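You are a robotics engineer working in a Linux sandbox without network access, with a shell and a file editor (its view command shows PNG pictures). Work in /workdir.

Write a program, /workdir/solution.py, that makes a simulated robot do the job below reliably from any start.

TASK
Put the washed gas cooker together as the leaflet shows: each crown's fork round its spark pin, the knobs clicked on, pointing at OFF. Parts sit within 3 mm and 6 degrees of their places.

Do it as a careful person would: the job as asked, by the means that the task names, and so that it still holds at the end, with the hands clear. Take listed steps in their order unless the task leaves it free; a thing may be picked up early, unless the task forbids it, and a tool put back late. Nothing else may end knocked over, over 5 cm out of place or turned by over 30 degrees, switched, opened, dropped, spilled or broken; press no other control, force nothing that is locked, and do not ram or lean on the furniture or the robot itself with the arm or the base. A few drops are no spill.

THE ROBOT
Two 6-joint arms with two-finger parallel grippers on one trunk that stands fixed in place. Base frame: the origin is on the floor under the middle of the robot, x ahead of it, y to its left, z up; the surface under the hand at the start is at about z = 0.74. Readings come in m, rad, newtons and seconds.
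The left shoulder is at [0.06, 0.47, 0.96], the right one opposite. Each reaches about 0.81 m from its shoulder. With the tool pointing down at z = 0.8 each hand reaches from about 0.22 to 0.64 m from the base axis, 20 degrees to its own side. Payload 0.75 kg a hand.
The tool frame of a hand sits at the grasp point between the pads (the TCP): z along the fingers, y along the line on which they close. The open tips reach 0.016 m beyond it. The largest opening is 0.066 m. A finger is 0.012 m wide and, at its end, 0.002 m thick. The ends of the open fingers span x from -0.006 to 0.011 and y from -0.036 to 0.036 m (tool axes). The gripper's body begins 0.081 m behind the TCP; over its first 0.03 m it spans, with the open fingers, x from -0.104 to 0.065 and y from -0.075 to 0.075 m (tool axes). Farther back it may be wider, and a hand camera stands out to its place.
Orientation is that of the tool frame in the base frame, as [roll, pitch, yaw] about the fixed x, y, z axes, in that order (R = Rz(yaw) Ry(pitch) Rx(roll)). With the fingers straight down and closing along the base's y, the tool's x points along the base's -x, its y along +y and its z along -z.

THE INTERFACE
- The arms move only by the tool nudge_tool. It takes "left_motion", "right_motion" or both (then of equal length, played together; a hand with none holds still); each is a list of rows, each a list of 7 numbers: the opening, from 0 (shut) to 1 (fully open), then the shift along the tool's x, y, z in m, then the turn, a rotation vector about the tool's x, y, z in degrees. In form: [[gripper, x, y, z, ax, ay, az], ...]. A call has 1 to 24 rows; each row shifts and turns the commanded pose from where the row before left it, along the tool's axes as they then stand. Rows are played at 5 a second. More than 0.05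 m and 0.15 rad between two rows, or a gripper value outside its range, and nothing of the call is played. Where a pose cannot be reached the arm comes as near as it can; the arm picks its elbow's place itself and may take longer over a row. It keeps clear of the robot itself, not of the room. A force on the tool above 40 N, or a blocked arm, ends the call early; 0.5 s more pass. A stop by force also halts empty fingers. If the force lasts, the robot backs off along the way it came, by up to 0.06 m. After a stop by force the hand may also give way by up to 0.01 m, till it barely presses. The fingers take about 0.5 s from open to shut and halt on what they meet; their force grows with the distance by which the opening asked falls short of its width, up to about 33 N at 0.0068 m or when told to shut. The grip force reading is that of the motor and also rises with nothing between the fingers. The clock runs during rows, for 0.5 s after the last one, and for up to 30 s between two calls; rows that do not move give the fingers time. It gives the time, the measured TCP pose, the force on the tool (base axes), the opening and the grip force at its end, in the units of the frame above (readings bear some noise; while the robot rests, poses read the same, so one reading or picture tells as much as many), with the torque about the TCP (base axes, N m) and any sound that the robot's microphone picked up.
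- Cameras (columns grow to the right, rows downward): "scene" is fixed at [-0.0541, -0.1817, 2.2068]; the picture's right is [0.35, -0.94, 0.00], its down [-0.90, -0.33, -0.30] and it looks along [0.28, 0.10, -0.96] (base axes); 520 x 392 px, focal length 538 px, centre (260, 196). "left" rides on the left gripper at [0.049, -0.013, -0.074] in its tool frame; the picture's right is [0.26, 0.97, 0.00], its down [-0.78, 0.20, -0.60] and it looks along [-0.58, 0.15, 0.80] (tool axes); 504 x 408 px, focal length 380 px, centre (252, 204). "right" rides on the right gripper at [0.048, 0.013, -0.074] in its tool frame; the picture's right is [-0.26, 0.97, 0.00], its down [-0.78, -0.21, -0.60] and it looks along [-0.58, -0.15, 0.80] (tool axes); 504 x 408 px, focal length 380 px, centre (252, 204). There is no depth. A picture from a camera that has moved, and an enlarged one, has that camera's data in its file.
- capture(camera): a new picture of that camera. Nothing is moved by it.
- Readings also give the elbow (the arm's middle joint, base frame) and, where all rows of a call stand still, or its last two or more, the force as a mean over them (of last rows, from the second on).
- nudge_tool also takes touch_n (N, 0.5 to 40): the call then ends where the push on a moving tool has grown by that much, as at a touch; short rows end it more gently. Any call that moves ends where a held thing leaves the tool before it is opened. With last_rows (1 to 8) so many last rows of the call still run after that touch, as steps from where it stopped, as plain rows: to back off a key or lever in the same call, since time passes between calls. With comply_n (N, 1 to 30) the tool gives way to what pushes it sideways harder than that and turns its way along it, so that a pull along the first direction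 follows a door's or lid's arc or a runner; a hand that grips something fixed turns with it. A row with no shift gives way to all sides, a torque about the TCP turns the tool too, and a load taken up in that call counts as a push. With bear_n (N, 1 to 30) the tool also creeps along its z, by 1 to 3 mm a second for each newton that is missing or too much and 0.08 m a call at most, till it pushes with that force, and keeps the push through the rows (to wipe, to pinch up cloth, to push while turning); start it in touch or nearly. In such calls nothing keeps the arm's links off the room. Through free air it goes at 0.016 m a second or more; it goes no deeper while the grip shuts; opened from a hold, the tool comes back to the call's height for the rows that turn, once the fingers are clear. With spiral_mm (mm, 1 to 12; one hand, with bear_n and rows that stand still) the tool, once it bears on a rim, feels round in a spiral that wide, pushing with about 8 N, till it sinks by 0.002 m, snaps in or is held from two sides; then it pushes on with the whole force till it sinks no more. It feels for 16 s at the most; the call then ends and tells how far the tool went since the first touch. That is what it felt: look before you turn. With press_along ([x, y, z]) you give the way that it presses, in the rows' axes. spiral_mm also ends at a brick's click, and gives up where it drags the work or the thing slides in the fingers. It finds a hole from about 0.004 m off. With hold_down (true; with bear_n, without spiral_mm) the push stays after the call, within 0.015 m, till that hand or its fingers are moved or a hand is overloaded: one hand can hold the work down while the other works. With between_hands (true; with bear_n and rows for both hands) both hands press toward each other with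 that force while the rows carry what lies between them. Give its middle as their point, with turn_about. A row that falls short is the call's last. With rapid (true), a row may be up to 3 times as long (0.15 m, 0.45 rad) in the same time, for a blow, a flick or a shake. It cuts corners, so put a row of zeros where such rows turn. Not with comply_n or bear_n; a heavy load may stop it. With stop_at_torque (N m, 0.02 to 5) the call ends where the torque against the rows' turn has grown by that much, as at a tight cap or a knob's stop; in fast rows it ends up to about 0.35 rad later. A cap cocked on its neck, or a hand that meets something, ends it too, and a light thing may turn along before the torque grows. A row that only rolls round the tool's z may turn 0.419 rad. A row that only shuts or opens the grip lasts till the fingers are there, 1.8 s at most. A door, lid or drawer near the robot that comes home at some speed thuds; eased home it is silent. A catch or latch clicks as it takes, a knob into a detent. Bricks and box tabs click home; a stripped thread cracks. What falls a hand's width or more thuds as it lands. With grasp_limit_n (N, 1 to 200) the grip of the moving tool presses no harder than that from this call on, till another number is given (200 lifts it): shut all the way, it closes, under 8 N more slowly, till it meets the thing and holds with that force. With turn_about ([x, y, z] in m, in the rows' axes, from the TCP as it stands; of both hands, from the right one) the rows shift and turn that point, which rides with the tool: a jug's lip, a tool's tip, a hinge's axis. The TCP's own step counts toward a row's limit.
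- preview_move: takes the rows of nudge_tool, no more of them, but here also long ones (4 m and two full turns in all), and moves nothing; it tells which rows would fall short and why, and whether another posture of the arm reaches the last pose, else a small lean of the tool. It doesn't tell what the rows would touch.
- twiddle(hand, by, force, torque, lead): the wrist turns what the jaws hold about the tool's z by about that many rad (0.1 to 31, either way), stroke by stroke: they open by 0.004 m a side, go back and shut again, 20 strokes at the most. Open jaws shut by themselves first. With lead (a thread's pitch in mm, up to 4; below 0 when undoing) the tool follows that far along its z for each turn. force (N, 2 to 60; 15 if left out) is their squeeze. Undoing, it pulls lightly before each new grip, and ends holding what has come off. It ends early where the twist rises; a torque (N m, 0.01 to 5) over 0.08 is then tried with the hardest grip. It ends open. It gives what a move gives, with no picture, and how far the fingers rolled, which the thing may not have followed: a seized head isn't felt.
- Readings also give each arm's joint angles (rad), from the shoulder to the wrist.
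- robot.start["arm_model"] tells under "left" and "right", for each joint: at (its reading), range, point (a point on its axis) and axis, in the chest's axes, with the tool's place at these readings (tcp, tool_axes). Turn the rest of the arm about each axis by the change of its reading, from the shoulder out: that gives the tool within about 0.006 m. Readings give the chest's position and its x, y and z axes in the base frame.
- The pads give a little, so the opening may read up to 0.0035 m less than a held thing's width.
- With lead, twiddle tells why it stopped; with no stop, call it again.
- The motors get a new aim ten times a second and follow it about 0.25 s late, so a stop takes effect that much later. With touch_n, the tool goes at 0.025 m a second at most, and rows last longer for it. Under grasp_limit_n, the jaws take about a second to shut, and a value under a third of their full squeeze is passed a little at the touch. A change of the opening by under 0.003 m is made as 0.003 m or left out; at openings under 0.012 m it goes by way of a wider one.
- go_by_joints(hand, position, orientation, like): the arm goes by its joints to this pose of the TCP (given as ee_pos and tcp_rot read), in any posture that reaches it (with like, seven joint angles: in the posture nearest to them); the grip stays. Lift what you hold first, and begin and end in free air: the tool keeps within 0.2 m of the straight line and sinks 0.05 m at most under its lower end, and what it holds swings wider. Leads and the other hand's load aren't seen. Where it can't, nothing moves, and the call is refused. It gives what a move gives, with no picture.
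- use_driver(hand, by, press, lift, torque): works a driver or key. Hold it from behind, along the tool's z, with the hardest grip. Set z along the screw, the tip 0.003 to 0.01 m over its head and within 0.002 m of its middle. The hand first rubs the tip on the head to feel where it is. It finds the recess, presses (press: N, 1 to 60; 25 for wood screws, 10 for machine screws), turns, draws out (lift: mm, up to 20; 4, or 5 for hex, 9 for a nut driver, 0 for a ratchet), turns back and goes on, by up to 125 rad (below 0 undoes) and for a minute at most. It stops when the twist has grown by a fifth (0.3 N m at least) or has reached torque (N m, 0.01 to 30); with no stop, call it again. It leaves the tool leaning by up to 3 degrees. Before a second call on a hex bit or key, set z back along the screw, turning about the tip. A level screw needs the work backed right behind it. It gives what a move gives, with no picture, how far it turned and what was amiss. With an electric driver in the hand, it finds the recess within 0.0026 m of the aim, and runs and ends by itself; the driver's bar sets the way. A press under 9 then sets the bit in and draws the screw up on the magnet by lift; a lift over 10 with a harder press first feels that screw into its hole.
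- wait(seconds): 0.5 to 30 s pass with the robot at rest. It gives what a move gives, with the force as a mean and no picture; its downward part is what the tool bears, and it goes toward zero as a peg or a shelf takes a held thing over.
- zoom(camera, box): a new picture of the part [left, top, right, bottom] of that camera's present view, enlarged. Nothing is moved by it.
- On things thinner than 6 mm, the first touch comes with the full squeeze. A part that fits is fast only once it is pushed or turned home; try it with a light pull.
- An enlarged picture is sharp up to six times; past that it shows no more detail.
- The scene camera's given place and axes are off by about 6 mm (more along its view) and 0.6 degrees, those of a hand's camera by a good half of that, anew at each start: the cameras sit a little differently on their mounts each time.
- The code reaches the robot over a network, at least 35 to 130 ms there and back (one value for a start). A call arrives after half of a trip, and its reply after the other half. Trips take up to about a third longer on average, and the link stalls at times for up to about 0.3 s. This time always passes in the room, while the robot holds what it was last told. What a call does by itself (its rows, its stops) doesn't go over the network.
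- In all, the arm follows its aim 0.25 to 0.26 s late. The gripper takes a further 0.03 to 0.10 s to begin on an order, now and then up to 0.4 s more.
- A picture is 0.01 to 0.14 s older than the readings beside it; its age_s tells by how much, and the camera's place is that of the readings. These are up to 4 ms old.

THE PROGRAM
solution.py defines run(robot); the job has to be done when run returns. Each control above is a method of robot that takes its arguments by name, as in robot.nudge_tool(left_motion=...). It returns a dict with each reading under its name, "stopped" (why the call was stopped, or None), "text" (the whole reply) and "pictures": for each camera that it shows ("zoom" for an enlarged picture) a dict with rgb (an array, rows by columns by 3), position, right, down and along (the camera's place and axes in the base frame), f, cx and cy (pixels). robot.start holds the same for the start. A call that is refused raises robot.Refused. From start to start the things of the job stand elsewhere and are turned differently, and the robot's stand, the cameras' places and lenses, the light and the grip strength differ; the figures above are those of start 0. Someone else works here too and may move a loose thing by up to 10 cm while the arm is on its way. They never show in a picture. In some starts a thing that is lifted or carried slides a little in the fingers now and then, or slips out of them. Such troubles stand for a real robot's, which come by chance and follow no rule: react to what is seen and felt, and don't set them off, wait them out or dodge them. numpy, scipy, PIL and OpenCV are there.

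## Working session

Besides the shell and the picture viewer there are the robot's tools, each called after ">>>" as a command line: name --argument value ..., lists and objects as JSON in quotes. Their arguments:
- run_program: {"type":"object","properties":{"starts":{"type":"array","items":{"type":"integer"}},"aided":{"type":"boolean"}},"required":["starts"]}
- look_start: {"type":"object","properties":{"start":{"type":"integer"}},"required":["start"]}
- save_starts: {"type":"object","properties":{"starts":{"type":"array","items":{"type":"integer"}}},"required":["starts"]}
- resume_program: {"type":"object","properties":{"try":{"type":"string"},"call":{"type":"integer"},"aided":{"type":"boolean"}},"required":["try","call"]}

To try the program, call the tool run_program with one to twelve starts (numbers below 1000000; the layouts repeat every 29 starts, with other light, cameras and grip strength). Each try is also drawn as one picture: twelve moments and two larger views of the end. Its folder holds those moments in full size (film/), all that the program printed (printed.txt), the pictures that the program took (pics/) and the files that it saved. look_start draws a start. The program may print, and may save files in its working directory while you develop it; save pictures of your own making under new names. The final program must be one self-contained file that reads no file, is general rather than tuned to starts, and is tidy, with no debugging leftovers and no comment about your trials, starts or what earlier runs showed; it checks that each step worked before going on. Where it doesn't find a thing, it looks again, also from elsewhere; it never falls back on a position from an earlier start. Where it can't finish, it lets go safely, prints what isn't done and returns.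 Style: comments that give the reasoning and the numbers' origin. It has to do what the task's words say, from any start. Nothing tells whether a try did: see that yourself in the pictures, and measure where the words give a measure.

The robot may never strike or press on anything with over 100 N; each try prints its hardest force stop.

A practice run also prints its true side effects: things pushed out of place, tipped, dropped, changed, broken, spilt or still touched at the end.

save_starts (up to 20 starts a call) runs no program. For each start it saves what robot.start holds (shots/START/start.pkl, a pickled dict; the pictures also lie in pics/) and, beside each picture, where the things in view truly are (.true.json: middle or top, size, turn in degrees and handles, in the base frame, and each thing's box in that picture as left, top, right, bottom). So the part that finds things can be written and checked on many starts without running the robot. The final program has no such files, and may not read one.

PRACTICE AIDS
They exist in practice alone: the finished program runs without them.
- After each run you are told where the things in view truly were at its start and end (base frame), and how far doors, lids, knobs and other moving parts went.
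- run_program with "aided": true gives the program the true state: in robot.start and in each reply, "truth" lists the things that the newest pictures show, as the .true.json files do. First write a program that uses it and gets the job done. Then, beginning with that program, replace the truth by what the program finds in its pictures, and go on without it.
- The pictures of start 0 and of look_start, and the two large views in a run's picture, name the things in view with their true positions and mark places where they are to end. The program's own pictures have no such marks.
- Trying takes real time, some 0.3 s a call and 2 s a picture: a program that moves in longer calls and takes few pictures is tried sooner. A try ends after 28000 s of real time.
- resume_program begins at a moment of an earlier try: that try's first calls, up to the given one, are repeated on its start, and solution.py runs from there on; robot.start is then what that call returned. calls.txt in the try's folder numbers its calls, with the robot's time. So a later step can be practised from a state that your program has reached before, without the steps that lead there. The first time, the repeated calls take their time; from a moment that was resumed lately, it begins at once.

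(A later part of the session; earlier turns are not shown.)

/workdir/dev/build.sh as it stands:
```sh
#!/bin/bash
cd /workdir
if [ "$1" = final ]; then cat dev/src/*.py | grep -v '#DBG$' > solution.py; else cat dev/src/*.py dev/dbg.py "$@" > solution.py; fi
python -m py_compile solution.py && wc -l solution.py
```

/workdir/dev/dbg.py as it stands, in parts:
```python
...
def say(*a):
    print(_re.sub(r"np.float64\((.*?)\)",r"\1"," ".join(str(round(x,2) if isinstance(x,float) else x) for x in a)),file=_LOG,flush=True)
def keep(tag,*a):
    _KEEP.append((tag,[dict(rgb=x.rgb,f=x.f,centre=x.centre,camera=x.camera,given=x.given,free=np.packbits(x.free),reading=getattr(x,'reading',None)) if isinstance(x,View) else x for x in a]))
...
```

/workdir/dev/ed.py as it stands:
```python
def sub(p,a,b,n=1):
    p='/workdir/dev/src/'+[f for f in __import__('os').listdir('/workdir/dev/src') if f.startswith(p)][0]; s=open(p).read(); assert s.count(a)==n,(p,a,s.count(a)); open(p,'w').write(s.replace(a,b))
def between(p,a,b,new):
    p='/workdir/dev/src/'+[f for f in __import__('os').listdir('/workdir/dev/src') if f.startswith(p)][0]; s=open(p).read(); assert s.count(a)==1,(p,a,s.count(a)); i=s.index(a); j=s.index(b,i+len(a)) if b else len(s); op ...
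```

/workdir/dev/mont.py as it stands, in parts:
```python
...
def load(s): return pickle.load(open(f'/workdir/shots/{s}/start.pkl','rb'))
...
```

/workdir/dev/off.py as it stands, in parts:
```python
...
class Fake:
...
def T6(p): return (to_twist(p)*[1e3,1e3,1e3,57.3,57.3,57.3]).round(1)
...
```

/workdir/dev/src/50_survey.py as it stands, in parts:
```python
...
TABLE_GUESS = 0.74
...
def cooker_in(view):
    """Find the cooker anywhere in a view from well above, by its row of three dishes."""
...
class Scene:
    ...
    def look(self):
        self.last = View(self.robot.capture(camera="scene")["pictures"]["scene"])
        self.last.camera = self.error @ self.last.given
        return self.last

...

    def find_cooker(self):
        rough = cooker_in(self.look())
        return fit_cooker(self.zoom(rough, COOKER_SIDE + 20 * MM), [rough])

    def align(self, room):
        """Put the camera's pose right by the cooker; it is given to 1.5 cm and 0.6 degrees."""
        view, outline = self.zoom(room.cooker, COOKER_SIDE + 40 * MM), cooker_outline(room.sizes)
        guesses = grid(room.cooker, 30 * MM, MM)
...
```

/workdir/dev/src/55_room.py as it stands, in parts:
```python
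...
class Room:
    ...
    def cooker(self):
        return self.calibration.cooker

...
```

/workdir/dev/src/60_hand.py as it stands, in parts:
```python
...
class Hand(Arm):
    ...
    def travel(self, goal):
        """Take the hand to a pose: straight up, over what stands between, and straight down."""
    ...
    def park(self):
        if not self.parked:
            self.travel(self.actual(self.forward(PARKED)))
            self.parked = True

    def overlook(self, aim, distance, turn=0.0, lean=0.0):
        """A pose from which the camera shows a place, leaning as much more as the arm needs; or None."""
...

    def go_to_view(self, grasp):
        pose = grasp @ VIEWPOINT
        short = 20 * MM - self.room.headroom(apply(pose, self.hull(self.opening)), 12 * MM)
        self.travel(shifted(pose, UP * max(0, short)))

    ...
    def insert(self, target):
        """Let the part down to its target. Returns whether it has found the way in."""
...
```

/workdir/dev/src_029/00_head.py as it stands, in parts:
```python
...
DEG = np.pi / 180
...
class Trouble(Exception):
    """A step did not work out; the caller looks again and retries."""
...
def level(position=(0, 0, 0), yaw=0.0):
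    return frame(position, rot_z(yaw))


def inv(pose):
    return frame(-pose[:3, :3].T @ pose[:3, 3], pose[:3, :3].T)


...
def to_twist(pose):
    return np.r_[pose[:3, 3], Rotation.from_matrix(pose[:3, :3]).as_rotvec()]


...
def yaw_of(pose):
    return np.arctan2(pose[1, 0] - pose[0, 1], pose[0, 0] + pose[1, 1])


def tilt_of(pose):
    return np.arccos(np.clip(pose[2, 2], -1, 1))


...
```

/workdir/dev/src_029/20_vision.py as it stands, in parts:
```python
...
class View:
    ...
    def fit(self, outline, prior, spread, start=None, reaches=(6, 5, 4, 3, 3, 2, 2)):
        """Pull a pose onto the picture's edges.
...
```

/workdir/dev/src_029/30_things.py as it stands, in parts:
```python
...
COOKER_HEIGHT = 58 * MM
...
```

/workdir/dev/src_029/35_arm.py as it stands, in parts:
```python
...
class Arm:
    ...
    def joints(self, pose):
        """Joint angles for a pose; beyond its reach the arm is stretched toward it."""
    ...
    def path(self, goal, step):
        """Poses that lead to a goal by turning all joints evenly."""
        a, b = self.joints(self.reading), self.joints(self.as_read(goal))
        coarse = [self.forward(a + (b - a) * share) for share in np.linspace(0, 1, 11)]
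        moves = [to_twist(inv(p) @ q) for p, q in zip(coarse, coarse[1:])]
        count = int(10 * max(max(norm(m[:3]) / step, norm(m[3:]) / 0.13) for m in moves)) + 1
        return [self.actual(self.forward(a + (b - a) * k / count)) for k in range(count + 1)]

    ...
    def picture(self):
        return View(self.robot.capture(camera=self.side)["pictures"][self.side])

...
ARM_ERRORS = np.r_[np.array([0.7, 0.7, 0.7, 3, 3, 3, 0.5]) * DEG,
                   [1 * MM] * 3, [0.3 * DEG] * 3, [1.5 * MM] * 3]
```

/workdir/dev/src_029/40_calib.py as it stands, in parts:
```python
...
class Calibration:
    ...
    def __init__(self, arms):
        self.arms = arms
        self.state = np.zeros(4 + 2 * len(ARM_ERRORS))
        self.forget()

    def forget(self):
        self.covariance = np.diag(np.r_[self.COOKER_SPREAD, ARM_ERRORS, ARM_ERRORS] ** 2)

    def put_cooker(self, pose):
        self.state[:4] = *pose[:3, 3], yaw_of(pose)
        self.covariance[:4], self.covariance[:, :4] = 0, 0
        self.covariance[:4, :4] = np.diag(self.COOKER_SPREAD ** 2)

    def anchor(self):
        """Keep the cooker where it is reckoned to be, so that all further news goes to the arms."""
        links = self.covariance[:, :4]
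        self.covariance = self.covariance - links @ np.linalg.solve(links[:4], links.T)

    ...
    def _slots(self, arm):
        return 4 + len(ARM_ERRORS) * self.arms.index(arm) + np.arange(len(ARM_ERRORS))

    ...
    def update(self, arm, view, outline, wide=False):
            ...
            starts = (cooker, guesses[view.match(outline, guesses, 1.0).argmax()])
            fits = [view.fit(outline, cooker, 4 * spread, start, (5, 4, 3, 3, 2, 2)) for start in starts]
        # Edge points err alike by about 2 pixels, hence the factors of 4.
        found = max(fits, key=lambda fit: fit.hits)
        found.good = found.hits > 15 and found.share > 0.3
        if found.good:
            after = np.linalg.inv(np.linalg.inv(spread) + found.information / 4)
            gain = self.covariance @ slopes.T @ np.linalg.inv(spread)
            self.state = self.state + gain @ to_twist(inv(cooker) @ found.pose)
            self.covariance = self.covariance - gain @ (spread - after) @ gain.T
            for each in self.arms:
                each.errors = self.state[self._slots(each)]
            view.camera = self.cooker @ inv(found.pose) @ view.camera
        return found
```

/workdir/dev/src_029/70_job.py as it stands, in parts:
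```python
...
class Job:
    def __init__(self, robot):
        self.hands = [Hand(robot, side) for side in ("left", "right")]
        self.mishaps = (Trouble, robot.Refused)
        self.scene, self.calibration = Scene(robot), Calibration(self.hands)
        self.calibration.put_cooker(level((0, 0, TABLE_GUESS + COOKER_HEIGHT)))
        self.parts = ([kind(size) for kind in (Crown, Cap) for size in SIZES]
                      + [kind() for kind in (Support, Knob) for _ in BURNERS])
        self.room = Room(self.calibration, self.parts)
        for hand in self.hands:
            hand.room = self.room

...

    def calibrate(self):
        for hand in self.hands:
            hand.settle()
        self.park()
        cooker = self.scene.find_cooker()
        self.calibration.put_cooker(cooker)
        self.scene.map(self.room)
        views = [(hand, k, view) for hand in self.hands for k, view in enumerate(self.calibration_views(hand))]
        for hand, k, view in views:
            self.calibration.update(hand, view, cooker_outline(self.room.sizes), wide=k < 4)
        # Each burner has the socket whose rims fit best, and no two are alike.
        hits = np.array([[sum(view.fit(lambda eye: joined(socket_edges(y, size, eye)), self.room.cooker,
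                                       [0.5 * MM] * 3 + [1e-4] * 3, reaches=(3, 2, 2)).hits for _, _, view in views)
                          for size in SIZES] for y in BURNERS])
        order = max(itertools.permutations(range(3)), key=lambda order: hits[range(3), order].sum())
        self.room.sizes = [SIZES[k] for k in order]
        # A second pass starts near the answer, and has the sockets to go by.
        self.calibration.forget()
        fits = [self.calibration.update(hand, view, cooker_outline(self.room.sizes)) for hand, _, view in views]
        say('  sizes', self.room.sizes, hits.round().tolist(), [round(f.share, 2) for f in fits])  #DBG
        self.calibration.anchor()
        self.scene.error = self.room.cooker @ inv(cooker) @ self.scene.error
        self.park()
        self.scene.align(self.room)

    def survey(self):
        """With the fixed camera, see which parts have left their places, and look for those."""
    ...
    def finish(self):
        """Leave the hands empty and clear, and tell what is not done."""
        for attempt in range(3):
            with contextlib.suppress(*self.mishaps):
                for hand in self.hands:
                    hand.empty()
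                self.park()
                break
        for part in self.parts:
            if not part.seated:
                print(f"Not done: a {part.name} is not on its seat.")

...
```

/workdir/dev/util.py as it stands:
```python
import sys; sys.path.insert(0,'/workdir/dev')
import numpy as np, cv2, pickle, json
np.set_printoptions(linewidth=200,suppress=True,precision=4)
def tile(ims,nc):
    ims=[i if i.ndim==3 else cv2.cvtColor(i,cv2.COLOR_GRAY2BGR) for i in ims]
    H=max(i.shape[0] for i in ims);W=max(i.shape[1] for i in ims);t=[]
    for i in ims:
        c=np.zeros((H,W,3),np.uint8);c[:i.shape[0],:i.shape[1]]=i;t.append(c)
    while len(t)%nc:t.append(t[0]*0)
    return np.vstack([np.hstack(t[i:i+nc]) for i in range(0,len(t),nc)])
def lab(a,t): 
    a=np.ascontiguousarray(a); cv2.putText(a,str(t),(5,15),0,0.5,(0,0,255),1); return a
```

```bash
cd /workdir/dev; python - <<'EOF'
from ed import *
between('40','''        self.arms = arms
''','''    def anchor(self):''','''        self.arms = arms
        self.restart(level((0, 0, TABLE_GUESS + COOKER_HEIGHT)))

    def restart(self, cooker):
        self._enter(np.r_[cooker[:3, 3], yaw_of(cooker), 0 * ARM_ERRORS, 0 * ARM_ERRORS])
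        self.forget()

    def forget(self):
        self.covariance = np.diag(np.r_[self.COOKER_SPREAD, ARM_ERRORS, ARM_ERRORS] ** 2)

    def _enter(self, state):
        self.state = state
        for arm in self.arms:
            arm.errors = state[self._slots(arm)]

''')
sub('40','''            self.state = self.state + gain @ to_twist(inv(cooker) @ found.pose)
''','''            self._enter(self.state + gain @ to_twist(inv(cooker) @ found.pose))
''')
sub('40','''            for each in self.arms:
                each.errors = self.state[self._slots(each)]
''','')
sub('70','''        self.calibration.put_cooker(level((0, 0, TABLE_GUESS + COOKER_HEIGHT)))
''','')
sub('70','''    def calibrate(self):
''','''    def calibrate(self, scout):
        """Find the cooker with `scout`, the fixed camera or a hand, and calibrate all three by it."""
''')
sub('70','''        cooker = self.scene.find_cooker()
        self.calibration.put_cooker(cooker)
''','''        self.calibration.restart(scout.find_cooker())
        self.park()
''')
sub('70','''        self.calibration.anchor()
        self.scene.error = self.room.cooker @ inv(cooker) @ self.scene.error
''','''        if sum(fit.good for fit in fits) <= len(fits) / 2:
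            raise Trouble("the hands do not see the cooker where it seemed to be")
        self.calibration.anchor()
''')
sub('70','''        for attempt in range(3):
            try:
                self.calibrate()
''','''        for scout in (self.scene, *self.hands, self.scene):
            try:
                self.calibrate(scout)
''')
sub('60','''    def go_to_view(self, grasp):''','''    def find_cooker(self):
        """Look for the cooker from so high that the middle of the table is in one picture."""
        self.travel(self.overlook(np.array([0.4, -self.sign * 0.1, self.room.table]), 0.45))
        keep('scout', self.look())  #DBG
        return cooker_in(self.look())

    def go_to_view(self, grasp):''')
EOF
cat > e12.py <<'EOF'
def _run(robot):
    j=Job(robot)
    for scout in (j.scene,*j.hands):
        try:
            j.calibrate(scout); say('COOKER',T6(j.room.cooker),T6(j.scene.error))
        except Trouble as t: say('TROUBLE',t)
    j.survey()
EOF
./build.sh e12.py; python - <<'EOF'
import sys; sys.path.insert(0,'/workdir/dev')
from off import *
s=pickle.load(open('/workdir/shots/6/start.pkl','rb'))
j=Job(Fake(s)) if False else None
r=Fake(s); r.Refused=Exception; j=Job(r)
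for h in j.hands:
    p=h.overlook(np.array([0.4,-h.sign*0.1,j.room.table]),0.45); print(None if p is None else (p[:3,3].round(3),h.joints(p).round(2),tilt_of(p)/DEG))
EOF
```

```text
1825 solution.py
(array([0.309, 0.199, 1.16 ]), array([ 0.83,  0.09,  1.12, -0.  ,  1.93, -0.  ]), np.float64(180.0))
(array([ 0.309, -0.199,  1.16 ]), array([ 0.83,  0.09,  1.12,  0.  ,  1.93, -0.  ]), np.float64(180.0))cat: e12.py: No such file or directory
```

```bash
cd /workdir/dev; cat build.sh; ./build.sh dev/e12.py; tail -9 ../solution.py
```

```text
#!/bin/bash
cd /workdir
if [ "$1" = final ]; then cat dev/src/*.py | grep -v '#DBG$' > solution.py; else cat dev/src/*.py dev/dbg.py "$@" > solution.py; fi
python -m py_compile solution.py && wc -l solution.py
1832 solution.py
    say('calls',_R[0].n,'real',round(_time.time()-t))
    pickle.dump(_KEEP,open('keep.pkl','wb'))
def _run(robot):
    j=Job(robot)
    for scout in (j.scene,*j.hands):
        try:
            j.calibrate(scout); say('COOKER',T6(j.room.cooker),T6(j.scene.error))
        except Trouble as t: say('TROUBLE',t)
    j.survey()
```

>>> run_program --starts '[17,9,13]' --aided true

```text
start 17: the program ran to its end; ended at 302 s after 129 calls; force stops 0; side effects: none; picture: runs/030_start17/film.png
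truly, at the start (base frame, m): table-top gas cooker middle [0.325, 0.065, 0.781], turned -87.0 degrees; large flame crown middle [0.546, -0.124, 0.75], turned 149.0 degrees; large flame cap middle [0.489, -0.379, 0.746], turned -60.0 degrees; round pot support middle [0.333, 0.42, 0.763], turned -91.0 degrees; small flame crown middle [0.573, 0.295, 0.75], turned -83.0 degrees; small flame cap middle [0.528, 0.204, 0.746], turned -82.0 degrees; round pot support middle [0.52, 0.447, 0.763], turned 63.0 degrees; medium flame crown middle [0.614, 0.176, 0.75], turned 145.0 degrees; medium flame cap middle [0.505, 0.064, 0.746], turned -71.0 degrees; round pot support middle [0.295, -0.423, 0.763], turned -11.0 degrees; gas knob middle [0.328, -0.253, 0.753], turned -76.0 degrees; gas knob middle [0.483, -0.261, 0.753], turned 150.0 degrees; gas knob middle [0.635, -0.198, 0.753], turned -65.0 degrees
truly, at the end (base frame, m): table-top gas cooker middle [0.325, 0.065, 0.781], turned -87.0 degrees; large flame crown middle [0.546, -0.124, 0.75], turned 149.0 degrees; large flame cap middle [0.489, -0.379, 0.746], turned -60.0 degrees; round pot support middle [0.333, 0.42, 0.763], turned -91.0 degrees; small flame crown middle [0.573, 0.295, 0.75], turned -83.0 degrees; small flame cap middle [0.528, 0.204, 0.746], turned -82.0 degrees; round pot support middle [0.52, 0.447, 0.763], turned 63.0 degrees; medium flame crown middle [0.614, 0.176, 0.75], turned 145.0 degrees; medium flame cap middle [0.505, 0.064, 0.746], turned -71.0 degrees; round pot support middle [0.295, -0.423, 0.763], turned -11.0 degrees; gas knob middle [0.328, -0.253, 0.753], turned -76.0 degrees; gas knob middle [0.483, -0.261, 0.753], turned 150.0 degrees; gas knob middle [0.635, -0.198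, 0.753], turned -65.0 degrees

start 9: the program ran to its end; ended at 317 s after 143 calls; force stops 0; side effects: none; picture: runs/030_start9/film.png
truly, at the start (base frame, m): table-top gas cooker middle [0.313, 0.144, 0.781], turned -90.0 degrees; large flame crown middle [0.528, -0.044, 0.75], turned -36.0 degrees; large flame cap middle [0.454, -0.164, 0.746], turned -109.0 degrees; round pot support middle [0.293, 0.496, 0.763], turned 100.0 degrees; small flame crown middle [0.602, 0.292, 0.75], turned -166.0 degrees; small flame cap middle [0.538, 0.399, 0.746], turned 152.0 degrees; round pot support middle [0.468, 0.549, 0.763], turned 171.0 degrees; medium flame crown middle [0.507, 0.229, 0.75], turned -76.0 degrees; medium flame cap middle [0.494, 0.313, 0.746], turned -93.0 degrees; round pot support middle [0.284, -0.227, 0.763], turned 161.0 degrees; gas knob middle [0.425, -0.252, 0.753], turned 152.0 degrees; gas knob middle [0.539, -0.307, 0.753], turned 53.0 degrees; gas knob middle [0.661, -0.138, 0.753], turned -48.0 degrees
truly, at the end (base frame, m): table-top gas cooker middle [0.313, 0.144, 0.781], turned -90.0 degrees; large flame crown middle [0.528, -0.044, 0.75], turned -36.0 degrees; large flame cap middle [0.454, -0.164, 0.746], turned -109.0 degrees; round pot support middle [0.293, 0.496, 0.763], turned 100.0 degrees; small flame crown middle [0.602, 0.292, 0.75], turned -166.0 degrees; small flame cap middle [0.538, 0.399, 0.746], turned 152.0 degrees; round pot support middle [0.468, 0.549, 0.763], turned 171.0 degrees; medium flame crown middle [0.507, 0.229, 0.75], turned -76.0 degrees; medium flame cap middle [0.494, 0.313, 0.746], turned -93.0 degrees; round pot support middle [0.284, -0.227, 0.763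], turned 161.0 degrees; gas knob middle [0.425, -0.252, 0.753], turned 152.0 degrees; gas knob middle [0.539, -0.307, 0.753], turned 53.0 degrees; gas knob middle [0.661, -0.138, 0.753], turned -48.0 degrees

start 13: the program ran to its end; ended at 311 s after 132 calls; force stops 0; side effects: none; picture: runs/030_start13/film.png
truly, at the start (base frame, m): table-top gas cooker middle [0.447, 0.064, 0.781], turned -91.0 degrees; large flame crown middle [0.656, -0.063, 0.75], turned 11.0 degrees; large flame cap middle [0.747, -0.281, 0.746], turned 126.0 degrees; round pot support middle [0.439, 0.464, 0.763], turned 92.0 degrees; small flame crown middle [0.621, 0.353, 0.75], turned -57.0 degrees; small flame cap middle [0.611, 0.043, 0.746], turned -101.0 degrees; round pot support middle [0.623, 0.497, 0.763], turned 153.0 degrees; medium flame crown middle [0.688, 0.126, 0.75], turned -29.0 degrees; medium flame cap middle [0.629, -0.275, 0.746], turned 55.0 degrees; round pot support middle [0.401, -0.298, 0.763], turned -7.0 degrees; gas knob middle [0.512, -0.265, 0.753], turned 162.0 degrees; gas knob middle [0.516, -0.341, 0.753], turned -102.0 degrees; gas knob middle [0.627, -0.189, 0.753], turned 47.0 degrees
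truly, at the end (base frame, m): table-top gas cooker middle [0.447, 0.064, 0.781], turned -91.0 degrees; large flame crown middle [0.656, -0.063, 0.75], turned 11.0 degrees; large flame cap middle [0.747, -0.281, 0.746], turned 126.0 degrees; round pot support middle [0.439, 0.464, 0.763], turned 92.0 degrees; small flame crown middle [0.621, 0.353, 0.75], turned -57.0 degrees; small flame cap middle [0.611, 0.043, 0.746], turned -101.0 degrees; round pot support middle [0.623, 0.497, 0.763], turned 153.0 degrees; medium flame crown middle [0.688, 0.126, 0.75], turned -29.0 degrees; medium flame cap middle [0.629, -0.275, 0.746], turned 55.0 degrees; round pot support middle [0.401, -0.298, 0.763], turned -7.0 degrees; gas knob middle [0.512, -0.265, 0.753], turned 162.0 degrees; gas knob middle [0.516, -0.341, 0.753], turned -102.0 degrees; gas knob middle [0.627, -0.189, 0.753], turned 47.0 degrees
```

```bash
cd /workdir/dev; grep "COOKER\|TROUBLE\|cooker fit\|align\|sizes" ../runs/030*/log.txt | cut -c1-220 | head -90; wc -l src/*.py
```

```text
../runs/030_start13/log.txt:  cooker fit 617.51 0.63 [463.6  50.8 797.9  -0.    0.   -0.4]
../runs/030_start13/log.txt:  cooker fit 545.51 0.56 [463.2  49.4 797.7  -0.    0.   -0.7]
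../runs/030_start13/log.txt:  sizes ['large', 'small', 'medium'] [[93.0, 98.0, 113.0], [219.0, 125.0, 100.0], [98.0, 119.0, 86.0]] [0.8, 0.62, 0.64, 0.75, 0.7, 0.72, 0.8, 0.74, 0.66, 0.8, 0.74, 0.68]
../runs/030_start13/log.txt:  [1/c39] align  share 0.83 hits 815 [  9.   -9.  -15.1  -0.6   0.3   0.5]
../runs/030_start13/log.txt:COOKER [457.9  62.5 795.5   0.    0.   -1. ] [-5.7 20.7 12.5  0.6 -0.3 -0.5]
../runs/030_start13/log.txt:  cooker fit 464.76 0.55 [459.6  64.6 797.5   0.    0.   -0.7]
../runs/030_start13/log.txt:  sizes ['large', 'small', 'medium'] [[88.0, 88.0, 106.0], [207.0, 135.0, 107.0], [71.0, 96.0, 69.0]] [0.79, 0.66, 0.64, 0.76, 0.7, 0.71, 0.76, 0.71, 0.64, 0.81, 0.75, 0.76]
../runs/030_start13/log.txt:  [2/c78] align  share 0.83 hits 814 [-0.4  1.3 -0.1  0.   0.1  0.1]
../runs/030_start13/log.txt:COOKER [458.3  61.2 795.5   0.    0.   -1.1] [-4.6 19.8 12.1  0.5 -0.3 -0.6]
../runs/030_start13/log.txt:  cooker fit 392.14 0.57 [458.7  60.1 797.7  -0.    0.   -1. ]
../runs/030_start13/log.txt:  sizes ['large', 'small', 'medium'] [[110.0, 112.0, 108.0], [228.0, 125.0, 114.0], [92.0, 102.0, 68.0]] [0.79, 0.66, 0.64, 0.76, 0.7, 0.73, 0.8, 0.71, 0.63, 0.8, 0.76, 0.74]
../runs/030_start13/log.txt:  [3/c117] align  share 0.83 hits 812 [ 0.2 -0.6  0.2 -0.1  0.   0. ]
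../runs/030_start13/log.txt:COOKER [458.2  61.8 795.5   0.    0.   -1.1] [-4.1 21.5 11.5  0.6 -0.4 -0.6]
../runs/030_start17/log.txt:  cooker fit 745.79 0.75 [339.2  72.3 798.   -0.    0.    2.4]
../runs/030_start17/log.txt:  cooker fit 690.7 0.7 [339.1  72.6 797.7  -0.    0.    2.2]
../runs/030_start17/log.txt:  sizes ['large', 'small', 'medium'] [[110.0, 107.0, 143.0], [255.0, 136.0, 100.0], [93.0, 121.0, 88.0]] [0.8, 0.72, 0.67, 0.72, 0.73, 0.67, 0.81, 0.77, 0.73, 0.79, 0.79, 0.7]
../runs/030_start17/log.txt:  [1/c38] align  share 0.86 hits 846 [  9.3  12.1 -13.    0.1   0.8   0.7]
../runs/030_start17/log.txt:COOKER [333.3  61.9 795.8   0.    0.    1.8] [  1.4 -10.1   8.4  -0.1  -0.8  -0.7]
../runs/030_start17/log.txt:  cooker fit 265.33 0.7 [334.2  64.  797.9  -0.    0.    2.3]
../runs/030_start17/log.txt:  sizes ['large', 'small', 'medium'] [[133.0, 112.0, 149.0], [274.0, 155.0, 123.0], [117.0, 179.0, 95.0]] [0.75, 0.69, 0.66, 0.76, 0.73, 0.68, 0.8, 0.8, 0.75, 0.77, 0.78, 0.72]
../runs/030_start17/log.txt:  [2/c77] align  share 0.86 hits 851 [-0.4 -1.1  0.2 -0.1  0.2 -0.1]
../runs/030_start17/log.txt:COOKER [333.7  63.1 796.    0.    0.    2. ] [ 4.2 -8.9  7.1 -0.1 -1.  -0.5]
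../runs/030_start17/log.txt:  cooker fit 263.61 0.67 [335.1  61.9 797.7   0.    0.    1.7]
../runs/030_start17/log.txt:  sizes ['large', 'small', 'medium'] [[134.0, 105.0, 149.0], [312.0, 168.0, 134.0], [144.0, 228.0, 99.0]] [0.76, 0.71, 0.65, 0.76, 0.73, 0.68, 0.81, 0.79, 0.72, 0.77, 0.78, 0.7]
../runs/030_start17/log.txt:  [3/c116] align  share 0.85 hits 842 [ 0.2  0.2 -0.1  0.1  0.   0.1]
../runs/030_start17/log.txt:COOKER [333.6  62.8 795.6   0.    0.    1.9] [  4.5 -10.    7.1  -0.1  -1.   -0.6]
../runs/030_start9/log.txt:  cooker fit 648.95 0.69 [302.6 150.6 797.9  -0.    0.    0.4]
../runs/030_start9/log.txt:  cooker fit 478.6 0.51 [302.3 149.  797.8  -0.    0.    0.3]
../runs/030_start9/log.txt:  sizes ['large', 'small', 'medium'] [[192.0, 214.0, 389.0], [440.0, 215.0, 105.0], [177.0, 281.0, 129.0]] [0.77, 0.67, 0.61, 0.72, 0.67, 0.67, 0.85, 0.82, 0.77, 0.82, 0.82, 0.78]
../runs/030_start9/log.txt:  [1/c38] align  share 0.90 hits 836 [-22.2  16.4 -24.5   0.1   1.7   1.3]
../runs/030_start9/log.txt:COOKER [328.7 140.7 797.1   0.    0.   -0.3] [ 42.4 -11.8  15.9  -0.1  -1.7  -1.3]
../runs/030_start9/log.txt:  cooker fit 285.14 0.67 [327.2 144.4 797.8   0.   -0.    0.1]
../runs/030_start9/log.txt:  sizes ['large', 'small', 'medium'] [[122.0, 127.0, 202.0], [276.0, 153.0, 113.0], [113.0, 160.0, 108.0]] [0.77, 0.67, 0.63, 0.67, 0.67, 0.69, 0.83, 0.79, 0.79, 0.8, 0.82, 0.78]
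../runs/030_start9/log.txt:  [2/c77] align  share 0.91 hits 847 [ 1.2  0.9  1.1 -0.   0.5  0.2]
../runs/030_start9/log.txt:COOKER [327.3 139.8 796.3   0.    0.   -0.5] [ 47.3 -11.   12.2  -0.1  -2.2  -1.5]
../runs/030_start9/log.txt:  cooker fit 262.94 0.33 [491.6 -16.6 797.9   0.   -0.  -86.4]
../runs/030_start9/log.txt:  sizes ['small', 'large', 'medium'] [[103.0, 84.0, 83.0], [16.0, 19.0, 22.0], [24.0, 59.0, 31.0]] [0.2, 0.21, 0.0, 0.32, 0.1, 0.13, 0.19, 0.24, 0.1, 0.16, 0.1, 0.2]
../runs/030_start9/log.txt:TROUBLE the hands do not see the cooker where it seemed to be
  109 src/00_head.py
  185 src/20_vision.py
   83 src/25_solids.py
   78 src/30_things.py
  155 src/32_parts.py
  272 src/35_arm.py
   92 src/40_calib.py
  141 src/50_survey.py
  169 src/55_room.py
  252 src/60_hand.py
  254 src/70_job.py
 1790 total
```

```bash
cd /workdir/dev; cat src/00_head.py src/35_arm.py
```

```text
"""Put the washed gas cooker together: crowns, caps, pot supports, then knobs.

The fixed camera finds the cooker and the parts. Each hand's camera is then
calibrated against its own fingers and against the cooker, because the joint
readings are degrees off. Every part is measured before the grasp, in the hand
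and on its seat by fitting a model of its edges to the picture. A part that one
arm cannot carry to its seat with a nearly upright hand is first set down where
that arm, or the other one, can take it well.

Lengths are in metres, angles in radians, poses are 4 x 4 matrices in the base
frame unless their name says otherwise.
"""
import collections
import contextlib
import itertools

import cv2
import numpy as np
from scipy.spatial.transform import Rotation

MM = 0.001
DEG = np.pi / 180
UP = np.array([0.0, 0.0, 1.0])


class Trouble(Exception):
    """A step did not work out; the caller looks again and retries."""


# ---------------------------------------------------------------- poses

def rot_y(a):
    c, s = np.cos(a), np.sin(a)
    return np.array([[c, 0, s], [0, 1, 0], [-s, 0, c]])


def rot_z(a):
    c, s = np.cos(a), np.sin(a)
    return np.array([[c, -s, 0], [s, c, 0], [0, 0, 1]])


def frame(position=(0, 0, 0), axes=np.eye(3)):
    pose = np.eye(4)
    pose[:3, :3], pose[:3, 3] = axes, position
    return pose


def level(position=(0, 0, 0), yaw=0.0):
    return frame(position, rot_z(yaw))


def inv(pose):
    return frame(-pose[:3, :3].T @ pose[:3, 3], pose[:3, :3].T)


def apply(pose, points):
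    return np.asarray(points) @ pose[:3, :3].T + pose[:3, 3]


def from_twist(twist):
    """Pose from six numbers: a shift and a rotation vector."""
    return frame(twist[:3], cv2.Rodrigues(np.array(twist[3:], float))[0])


def to_twist(pose):
    return np.r_[pose[:3, 3], Rotation.from_matrix(pose[:3, :3]).as_rotvec()]


def shifted(pose, shift):
    return frame(pose[:3, 3] + shift, pose[:3, :3])


def blend(a, b, share):
    return a @ from_twist(share * to_twist(inv(a) @ b))


def spread_at(pose, deviations):
    """The covariance, in a thing's own frame, of errors in the frame in which it has this pose."""
    errors = np.array([to_twist(inv(pose) @ from_twist(1e-5 * axis) @ pose) / 1e-5 for axis in np.eye(6)]).T * deviations
    return errors @ errors.T


def yaw_of(pose):
    return np.arctan2(pose[1, 0] - pose[0, 1], pose[0, 0] + pose[1, 1])


def tilt_of(pose):
    return np.arccos(np.clip(pose[2, 2], -1, 1))


def wrap(angle, period=2 * np.pi):
    return (angle + period / 2) % period - period / 2


def norm(vector):
    return float(np.linalg.norm(vector))


def unit(vectors):
    return vectors / (np.linalg.norm(vectors, axis=-1, keepdims=True) + 1e-12)


def hand_axes(heading, lean):
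    """Fingers down, then leant toward `heading`, the way the hand's camera looks.

    The fingers always close along a level line."""
    return rot_z(heading) @ rot_y(-lean) @ np.diag([-1.0, 1.0, -1.0])


# ---------------------------------------------------------------- arms

# Link sizes and joint ranges as robot.start["arm_model"] gives them. The last
# three axes meet in the wrist, so the joints follow from a pose in closed form.
UPPER_ARM = np.array([0.06, 0.0, 0.30])
FOREARM, HAND = 0.30, 0.1998
JOINT_LOW = np.array([-3.05, -1.81, 0.25, -3.05, -1.83, -3.05])
JOINT_HIGH = np.array([3.05, 1.22, 3.10, 3.05, 2.19, 3.05])
# Planned poses leave room for corrections, and keep the wrist from lying straight, where it flips.
EASY_LOW = np.array([-2.9, -1.6, 0.2, -1.7, 0.22, -2.9])
EASY_HIGH = np.array([2.9, 1.205, 3.0, 1.7, 2.1, 2.9])
# Straight, the arm spans 0.606 m from shoulder to wrist.
STRETCH = 0.598
# Under the arm's weight the joints rest this far below their commands. Against its
# friction, a rising shoulder stays behind by SHOULDER_LAG more.
SAG = np.array([0, 1.0, 0.4, 0, 0, 0]) * DEG
SHOULDER_LAG = 2.3 * DEG
# N m per radian, from the force readings against the joints' lag behind their commands.
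STIFFNESS = np.array([43, 265, 227, 10, 37, 10])
# The front edge and the top of the deck that carries both arms.
DECK_FRONT, DECK_TOP = 0.18, 0.835
# Folded inward over the deck, where it hides none of the table.
PARKED = np.array([1.45, -0.45, 1.95, 0.0, 1.64, 0.0])


class Arm:
    """One arm. `reading` and `command` are in the terms of the motors' readings;
    `pose` is where the fingers really are, by the calibration in `errors`."""

    def __init__(self, robot, side):
        self.robot, self.side = robot, side
        self.sign = 1 if side == "right" else -1
        self.shoulder = (np.array(robot.start["chest position"])
                         + robot.start["arm_model"][side]["point"][1])
        self.errors = np.zeros(len(ARM_ERRORS))
        self.grip, self.heard = 1.0, ""
        self._take(robot.start)
        self.command = self.reading
        # The camera's pose in the hand: as stated, and as it turns out to be.
        self.nominal_mount = inv(self.reading) @ View(robot.start["pictures"][side]).given
        self.mount = self.nominal_mount

    def _take(self, reply):
        self.reply = reply
        self.heard += str(reply.get("heard", ""))
        axes = Rotation.from_euler("xyz", reply[self.side + "_tcp_rot"]).as_matrix()
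        self.reading = frame(reply[self.side + "_ee_pos"], axes)
        self.width = reply[self.side + "_width"]
        self.force = np.array(reply[self.side + "_contact_force"])

    def forward(self, q):
        axes = rot_z(self.sign * q[0]) @ rot_y(q[1])
        elbow = self.shoulder + axes @ UPPER_ARM
        axes = axes @ rot_y(q[2])
        wrist = elbow + FOREARM * axes[:, 2]
        axes = axes @ rot_z(self.sign * q[3]) @ rot_y(q[4]) @ rot_z(self.sign * q[5])
        return frame(wrist + HAND * axes[:, 2], axes)

    def joints(self, pose):
        """Joint angles for a pose; beyond its reach the arm is stretched toward it."""
        w = pose[:3, 3] - HAND * pose[:3, 2] - self.shoulder
        upper, crank = norm(UPPER_ARM), np.arctan2(UPPER_ARM[0], UPPER_ARM[2])
        cos = np.clip((w @ w - upper ** 2 - FOREARM ** 2) / (2 * upper * FOREARM), -1, 1)
        bend, azimuth = np.arccos(cos), np.arctan2(w[1], w[0])
        raised = (np.arctan2(np.hypot(w[0], w[1]), w[2]) - crank
                  - np.arctan2(FOREARM * np.sin(bend), upper + FOREARM * cos))
        r = (rot_z(azimuth) @ rot_y(raised + bend + crank)).T @ pose[:3, :3]
        return np.array([self.sign * azimuth, raised, bend + crank,
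                         self.sign * np.arctan2(r[1, 2], r[0, 2]),
                         np.arccos(np.clip(r[2, 2], -1, 1)),
                         self.sign * np.arctan2(r[2, 1], -r[2, 0])])

    def stretch(self, poses):
        """How far the wrist is from the shoulder."""
        return np.linalg.norm(poses[..., :3, 3] - HAND * poses[..., :3, 2] - self.shoulder, axis=-1)

    def strain(self, pose):
        """0 for a pose that is easy to hold, more near the arm's limits, infinite beyond them."""
        stretch, q = self.stretch(pose), self.joints(pose) - self.errors[:6]
        if stretch > STRETCH or np.any(q < EASY_LOW) or np.any(q > EASY_HIGH):
            return np.inf
        return (max(0, (stretch - 0.55) / 0.035) ** 2 + max(0, (q[1] - 1.1) / 0.06) ** 2
                + max(0, (0.5 - q[4]) / 0.2) ** 2 + (q[3] / 1.2) ** 2 + 0.2 * (q[5] / 2) ** 2)

    @staticmethod
    def _joint_errors(q, errors):
        """Fixed offsets, and a give of the wrist that grows as the hand leans out."""
        return errors[:6] + errors[6] * np.sin(q[1] + q[2] + q[4]) * np.eye(6)[4]

    def actual(self, reading, errors=None):
        errors = self.errors if errors is None else errors
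        q = self.joints(reading)
        pose = self.forward(q + self._joint_errors(q, errors)) @ from_twist(errors[7:13])
        return shifted(pose, errors[13:])

    def as_read(self, pose):
        """The reading at which the fingers really are at `pose`."""
        q = self.joints(shifted(pose, -self.errors[13:]) @ inv(from_twist(self.errors[7:13])))
        return self.forward(np.clip(q - self._joint_errors(q, self.errors), JOINT_LOW, JOINT_HIGH))

    @property
    def pose(self):
        return self.actual(self.reading)

    def settle(self):
        """Command the hand to stay where it has got to. This takes the load off it,
        and after a call that left the command unknown, makes it known again."""
        self.command = self.forward(np.clip(self.joints(self.reading) - SAG, JOINT_LOW, JOINT_HIGH))
        try:
            self._take(self.robot.go_by_joints(
                hand=self.side, position=self.command[:3, 3].tolist(), like=self.reply[self.side + "_joint angles"],
                orientation=Rotation.from_matrix(self.command[:3, :3]).as_euler("xyz").tolist()))
        except self.robot.Refused:
            say('   REFUSED settle', _tb.format_exc()[-200:])  #DBG
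            self.command = self.reading

    def play(self, commands, **options):
        """Play commanded poses, in rows of the allowed length. Returns why it stopped early, or None."""
        commands = collections.deque(commands)
        while commands:
            rows = []
            while commands and len(rows) < 24:
                step = to_twist(inv(self.command) @ commands[0])
                count = int(max(norm(step[:3]) / 0.045, norm(step[3:]) / 0.14)) + 1
                step = step / count
                self.command = self.command @ from_twist(step)
                rows.append([float(v) for v in (self.grip, *step[:3], *step[3:] / DEG)])
                if count == 1:
                    commands.popleft()
            self._take(self.robot.nudge_tool(**{self.side + "_motion": rows}, **options))
            keep('lag', self.side, self.joints(self.command), self.joints(self.reading), self.force, self.reply[self.side + '_moment'], bool(options or self.reply['stopped']))  #DBG
            stopped = self.reply["stopped"]
            if stopped or options or "out of reach" in self.reply["text"]:
                self.settle()
            if stopped:
                return stopped
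        return None

    def move(self, commands):
        stopped = self.play(commands)
        if stopped:
            raise Trouble(f"the {self.side} arm stopped: {stopped}")

    def path(self, goal, step):
        """Poses that lead to a goal by turning all joints evenly."""
        a, b = self.joints(self.reading), self.joints(self.as_read(goal))
        coarse = [self.forward(a + (b - a) * share) for share in np.linspace(0, 1, 11)]
        moves = [to_twist(inv(p) @ q) for p, q in zip(coarse, coarse[1:])]
        count = int(10 * max(max(norm(m[:3]) / step, norm(m[3:]) / 0.13) for m in moves)) + 1
        return [self.actual(self.forward(a + (b - a) * k / count)) for k in range(count + 1)]

    def follow(self, poses):
        """Take the fingers through some poses, leading the shoulder wherever it rises."""
        commands, last, lead = [], self.joints(self.reading)[1], 0.0
        before = self.joints(self.reading), self.joints(self.command)  #DBG
        for pose in poses:
            q = self.joints(self.as_read(pose))
            if abs(q[1] - last) > 0.1 * DEG:
                last, lead = q[1], SHOULDER_LAG * (q[1] < last)
            commands.append(self.forward(np.clip(q - SAG - lead * np.eye(6)[1], JOINT_LOW, JOINT_HIGH)))
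        self.move(commands)
        keep('follow', self.side, before, np.array([self.joints(c) for c in commands]), self.joints(self.reading), (self.pose - poses[-1])[:3, 3])  #DBG

    def steer(self, goal, point=TIP):
        """Move the command by what the hand still lacks to its `goal`, turning about `point`.

        The command thus keeps its lead over the hand, which friction demands."""
        # An almost straight arm no longer follows, so the hand rather leans out by a few degrees.
        place = apply(goal, point)
        lean = frame(place) @ from_twist(np.r_[0, 0, 0, unit(np.cross(place - self.shoulder, UP)) * DEG]) @ frame(-place)
        for degree in range(8):
            if self.stretch(goal) > STRETCH:
                goal = lean @ goal
                say('    lean out')  #DBG
        pose, aim = self.pose, self.actual(self.command)
        axes = goal[:3, :3] @ pose[:3, :3].T @ aim[:3, :3]
        place += apply(aim, point) - apply(pose, point)
        target = self.as_read(frame(place - axes @ point, axes))
        count = int(norm(target[:3, 3] - self.command[:3, 3]) / (12 * MM)) + 1
        self.move([blend(self.command, target, (k + 1) / count) for k in range(count)])

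    def slopes(self, point):
        """How `point` (in the hand) moves with each joint."""
        q, here = self.joints(self.reading), apply(self.pose, point)
        return np.array([apply(self.actual(self.forward(q + 1e-4 * axis)), point) - here for axis in np.eye(6)]).T / 1e-4

    def turn_joints(self, turns):
        self.move([self.forward(np.clip(self.joints(self.command) + turns, JOINT_LOW, JOINT_HIGH))])

    def push(self, point, force):
        """Press down with `force` more. A command that merely went down would also press outward."""
        self.turn_joints(-force * self.slopes(point)[2] / STIFFNESS)

    def stir(self, point, radius, down):
        """Take `point` once round a level circle and back to its middle, while the shoulder lets it `down`."""
        slopes, middle, commands = self.slopes(point), self.joints(self.command), []
        for k in range(1, 13):
            # Waist, elbow and wrist draw the circle; the shoulder has too much friction to reverse.
            turns = np.zeros(6)
            turns[::2] = np.linalg.lstsq(slopes[:, ::2], (k < 12) * radius * rot_z(k * 30 * DEG)[:, 0], 0.05)[0]
            turns[1] = down * min(1, k / 6) / -slopes[2, 1]
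            commands.append(self.forward(np.clip(middle + turns, JOINT_LOW, JOINT_HIGH)))
        self.move(commands)

    def descend(self, point, goal, end, tolerance):
        """Let `point` (in the hand) down toward the place `goal`, until it is `end` over it
        or bears on something. Returns how high over the goal it has got.

        Reversing the shoulder takes 2 cm of command, so it only ever goes down. Waist
        and elbow follow closely; they aim so that the shoulder's arc passes through the goal."""
        free, last = 4.0, np.inf
        for step in range(30):
            here, slopes = apply(self.pose, point), self.slopes(point)
            height = here[2] - goal[2]
            turns = np.linalg.solve(slopes[:, :3], goal - here + UP * min(height, 0))
            outward = slopes[:, 2] - slopes[:, 1] * slopes[2, 2] / slopes[2, 1]
            due = abs(turns) * (norm(slopes[:, 0]), 0, norm(outward)) > tolerance
            say(f'    de {(here - goal) / MM} f{self.force[2]:.0f} {"w" * int(due[0])}{"e" * int(due[2])}')  #DBG
            # The upward force read while it still sinks is friction; 5 N on top of that is a touch.
            if step and last - height > MM:
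                free = max(free, min(self.force[2], 9.0))
            elif self.force[2] > free + 5:
                break
            # Friction alone keeps it within 6 mm of the commanded arc; farther off, it pushes on something.
            lag = slopes @ (self.joints(self.command) + SAG - self.joints(self.reading))
            if step and norm(lag - slopes[:, 1] * lag[2] / slopes[2, 1]) > 9 * MM:
                say('    WOUND', (self.joints(self.command) + SAG - self.joints(self.reading)) / DEG, self.force)  #DBG
                break
            # It waits 6 mm short of the goal until the aim is good.
            waiting = due.any() and step < 16 and height > 2 * MM
            if height < end + 0.7 * MM and not waiting:
                break
            turns *= 0.9 * due
            down = np.clip(height - (max(end, 6 * MM) if waiting else end), 0, 4 * MM)
            turns[1] = max(0, (down + slopes[2, 2] * turns[2]) / -slopes[2, 1])
            self.turn_joints(np.r_[turns, 0, 0, 0])
            last = height
        return apply(self.pose, point)[2] - goal[2]

    def hull(self, opening):
        """Points over the hand's underside, closest together near the fingertips."""
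        fingers = finger_points(np.vstack([FINGER_SKIN, FINGER_ROOT]), opening)
        return np.vstack([*fingers, HAND_BODY, apply(self.mount, CAMERA_BOX)])

    def picture(self):
        return View(self.robot.capture(camera=self.side)["pictures"][self.side])

    def look(self):
        return self.prepared(self.picture())

    def prepared(self, view):
        """A view from this hand, with its camera put right and the fingers masked out."""
        view.reading = view.given @ inv(self.nominal_mount)
        view.camera = self.mount
        for shape in (FINGER_BLADE, FINGER_ROOT):
            for points in finger_points(shape, self.width):
                view.hide(points)
        view.camera = self.actual(view.reading) @ self.mount
        return view

        self.grip = float(np.clip(opening / FULL_OPENING, 0, 1))
        self.play([self.command] * 3)


# What is unknown about an arm, as standard deviations: the six joint offsets (the
# wrist's make up most of the stated 2 to 6 degrees), the wrist's give, and what
# is left over at the fingers and at the shoulder.
ARM_ERRORS = np.r_[np.array([0.7, 0.7, 0.7, 3, 3, 3, 0.5]) * DEG,
                   [1 * MM] * 3, [0.3 * DEG] * 3, [1.5 * MM] * 3]
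```

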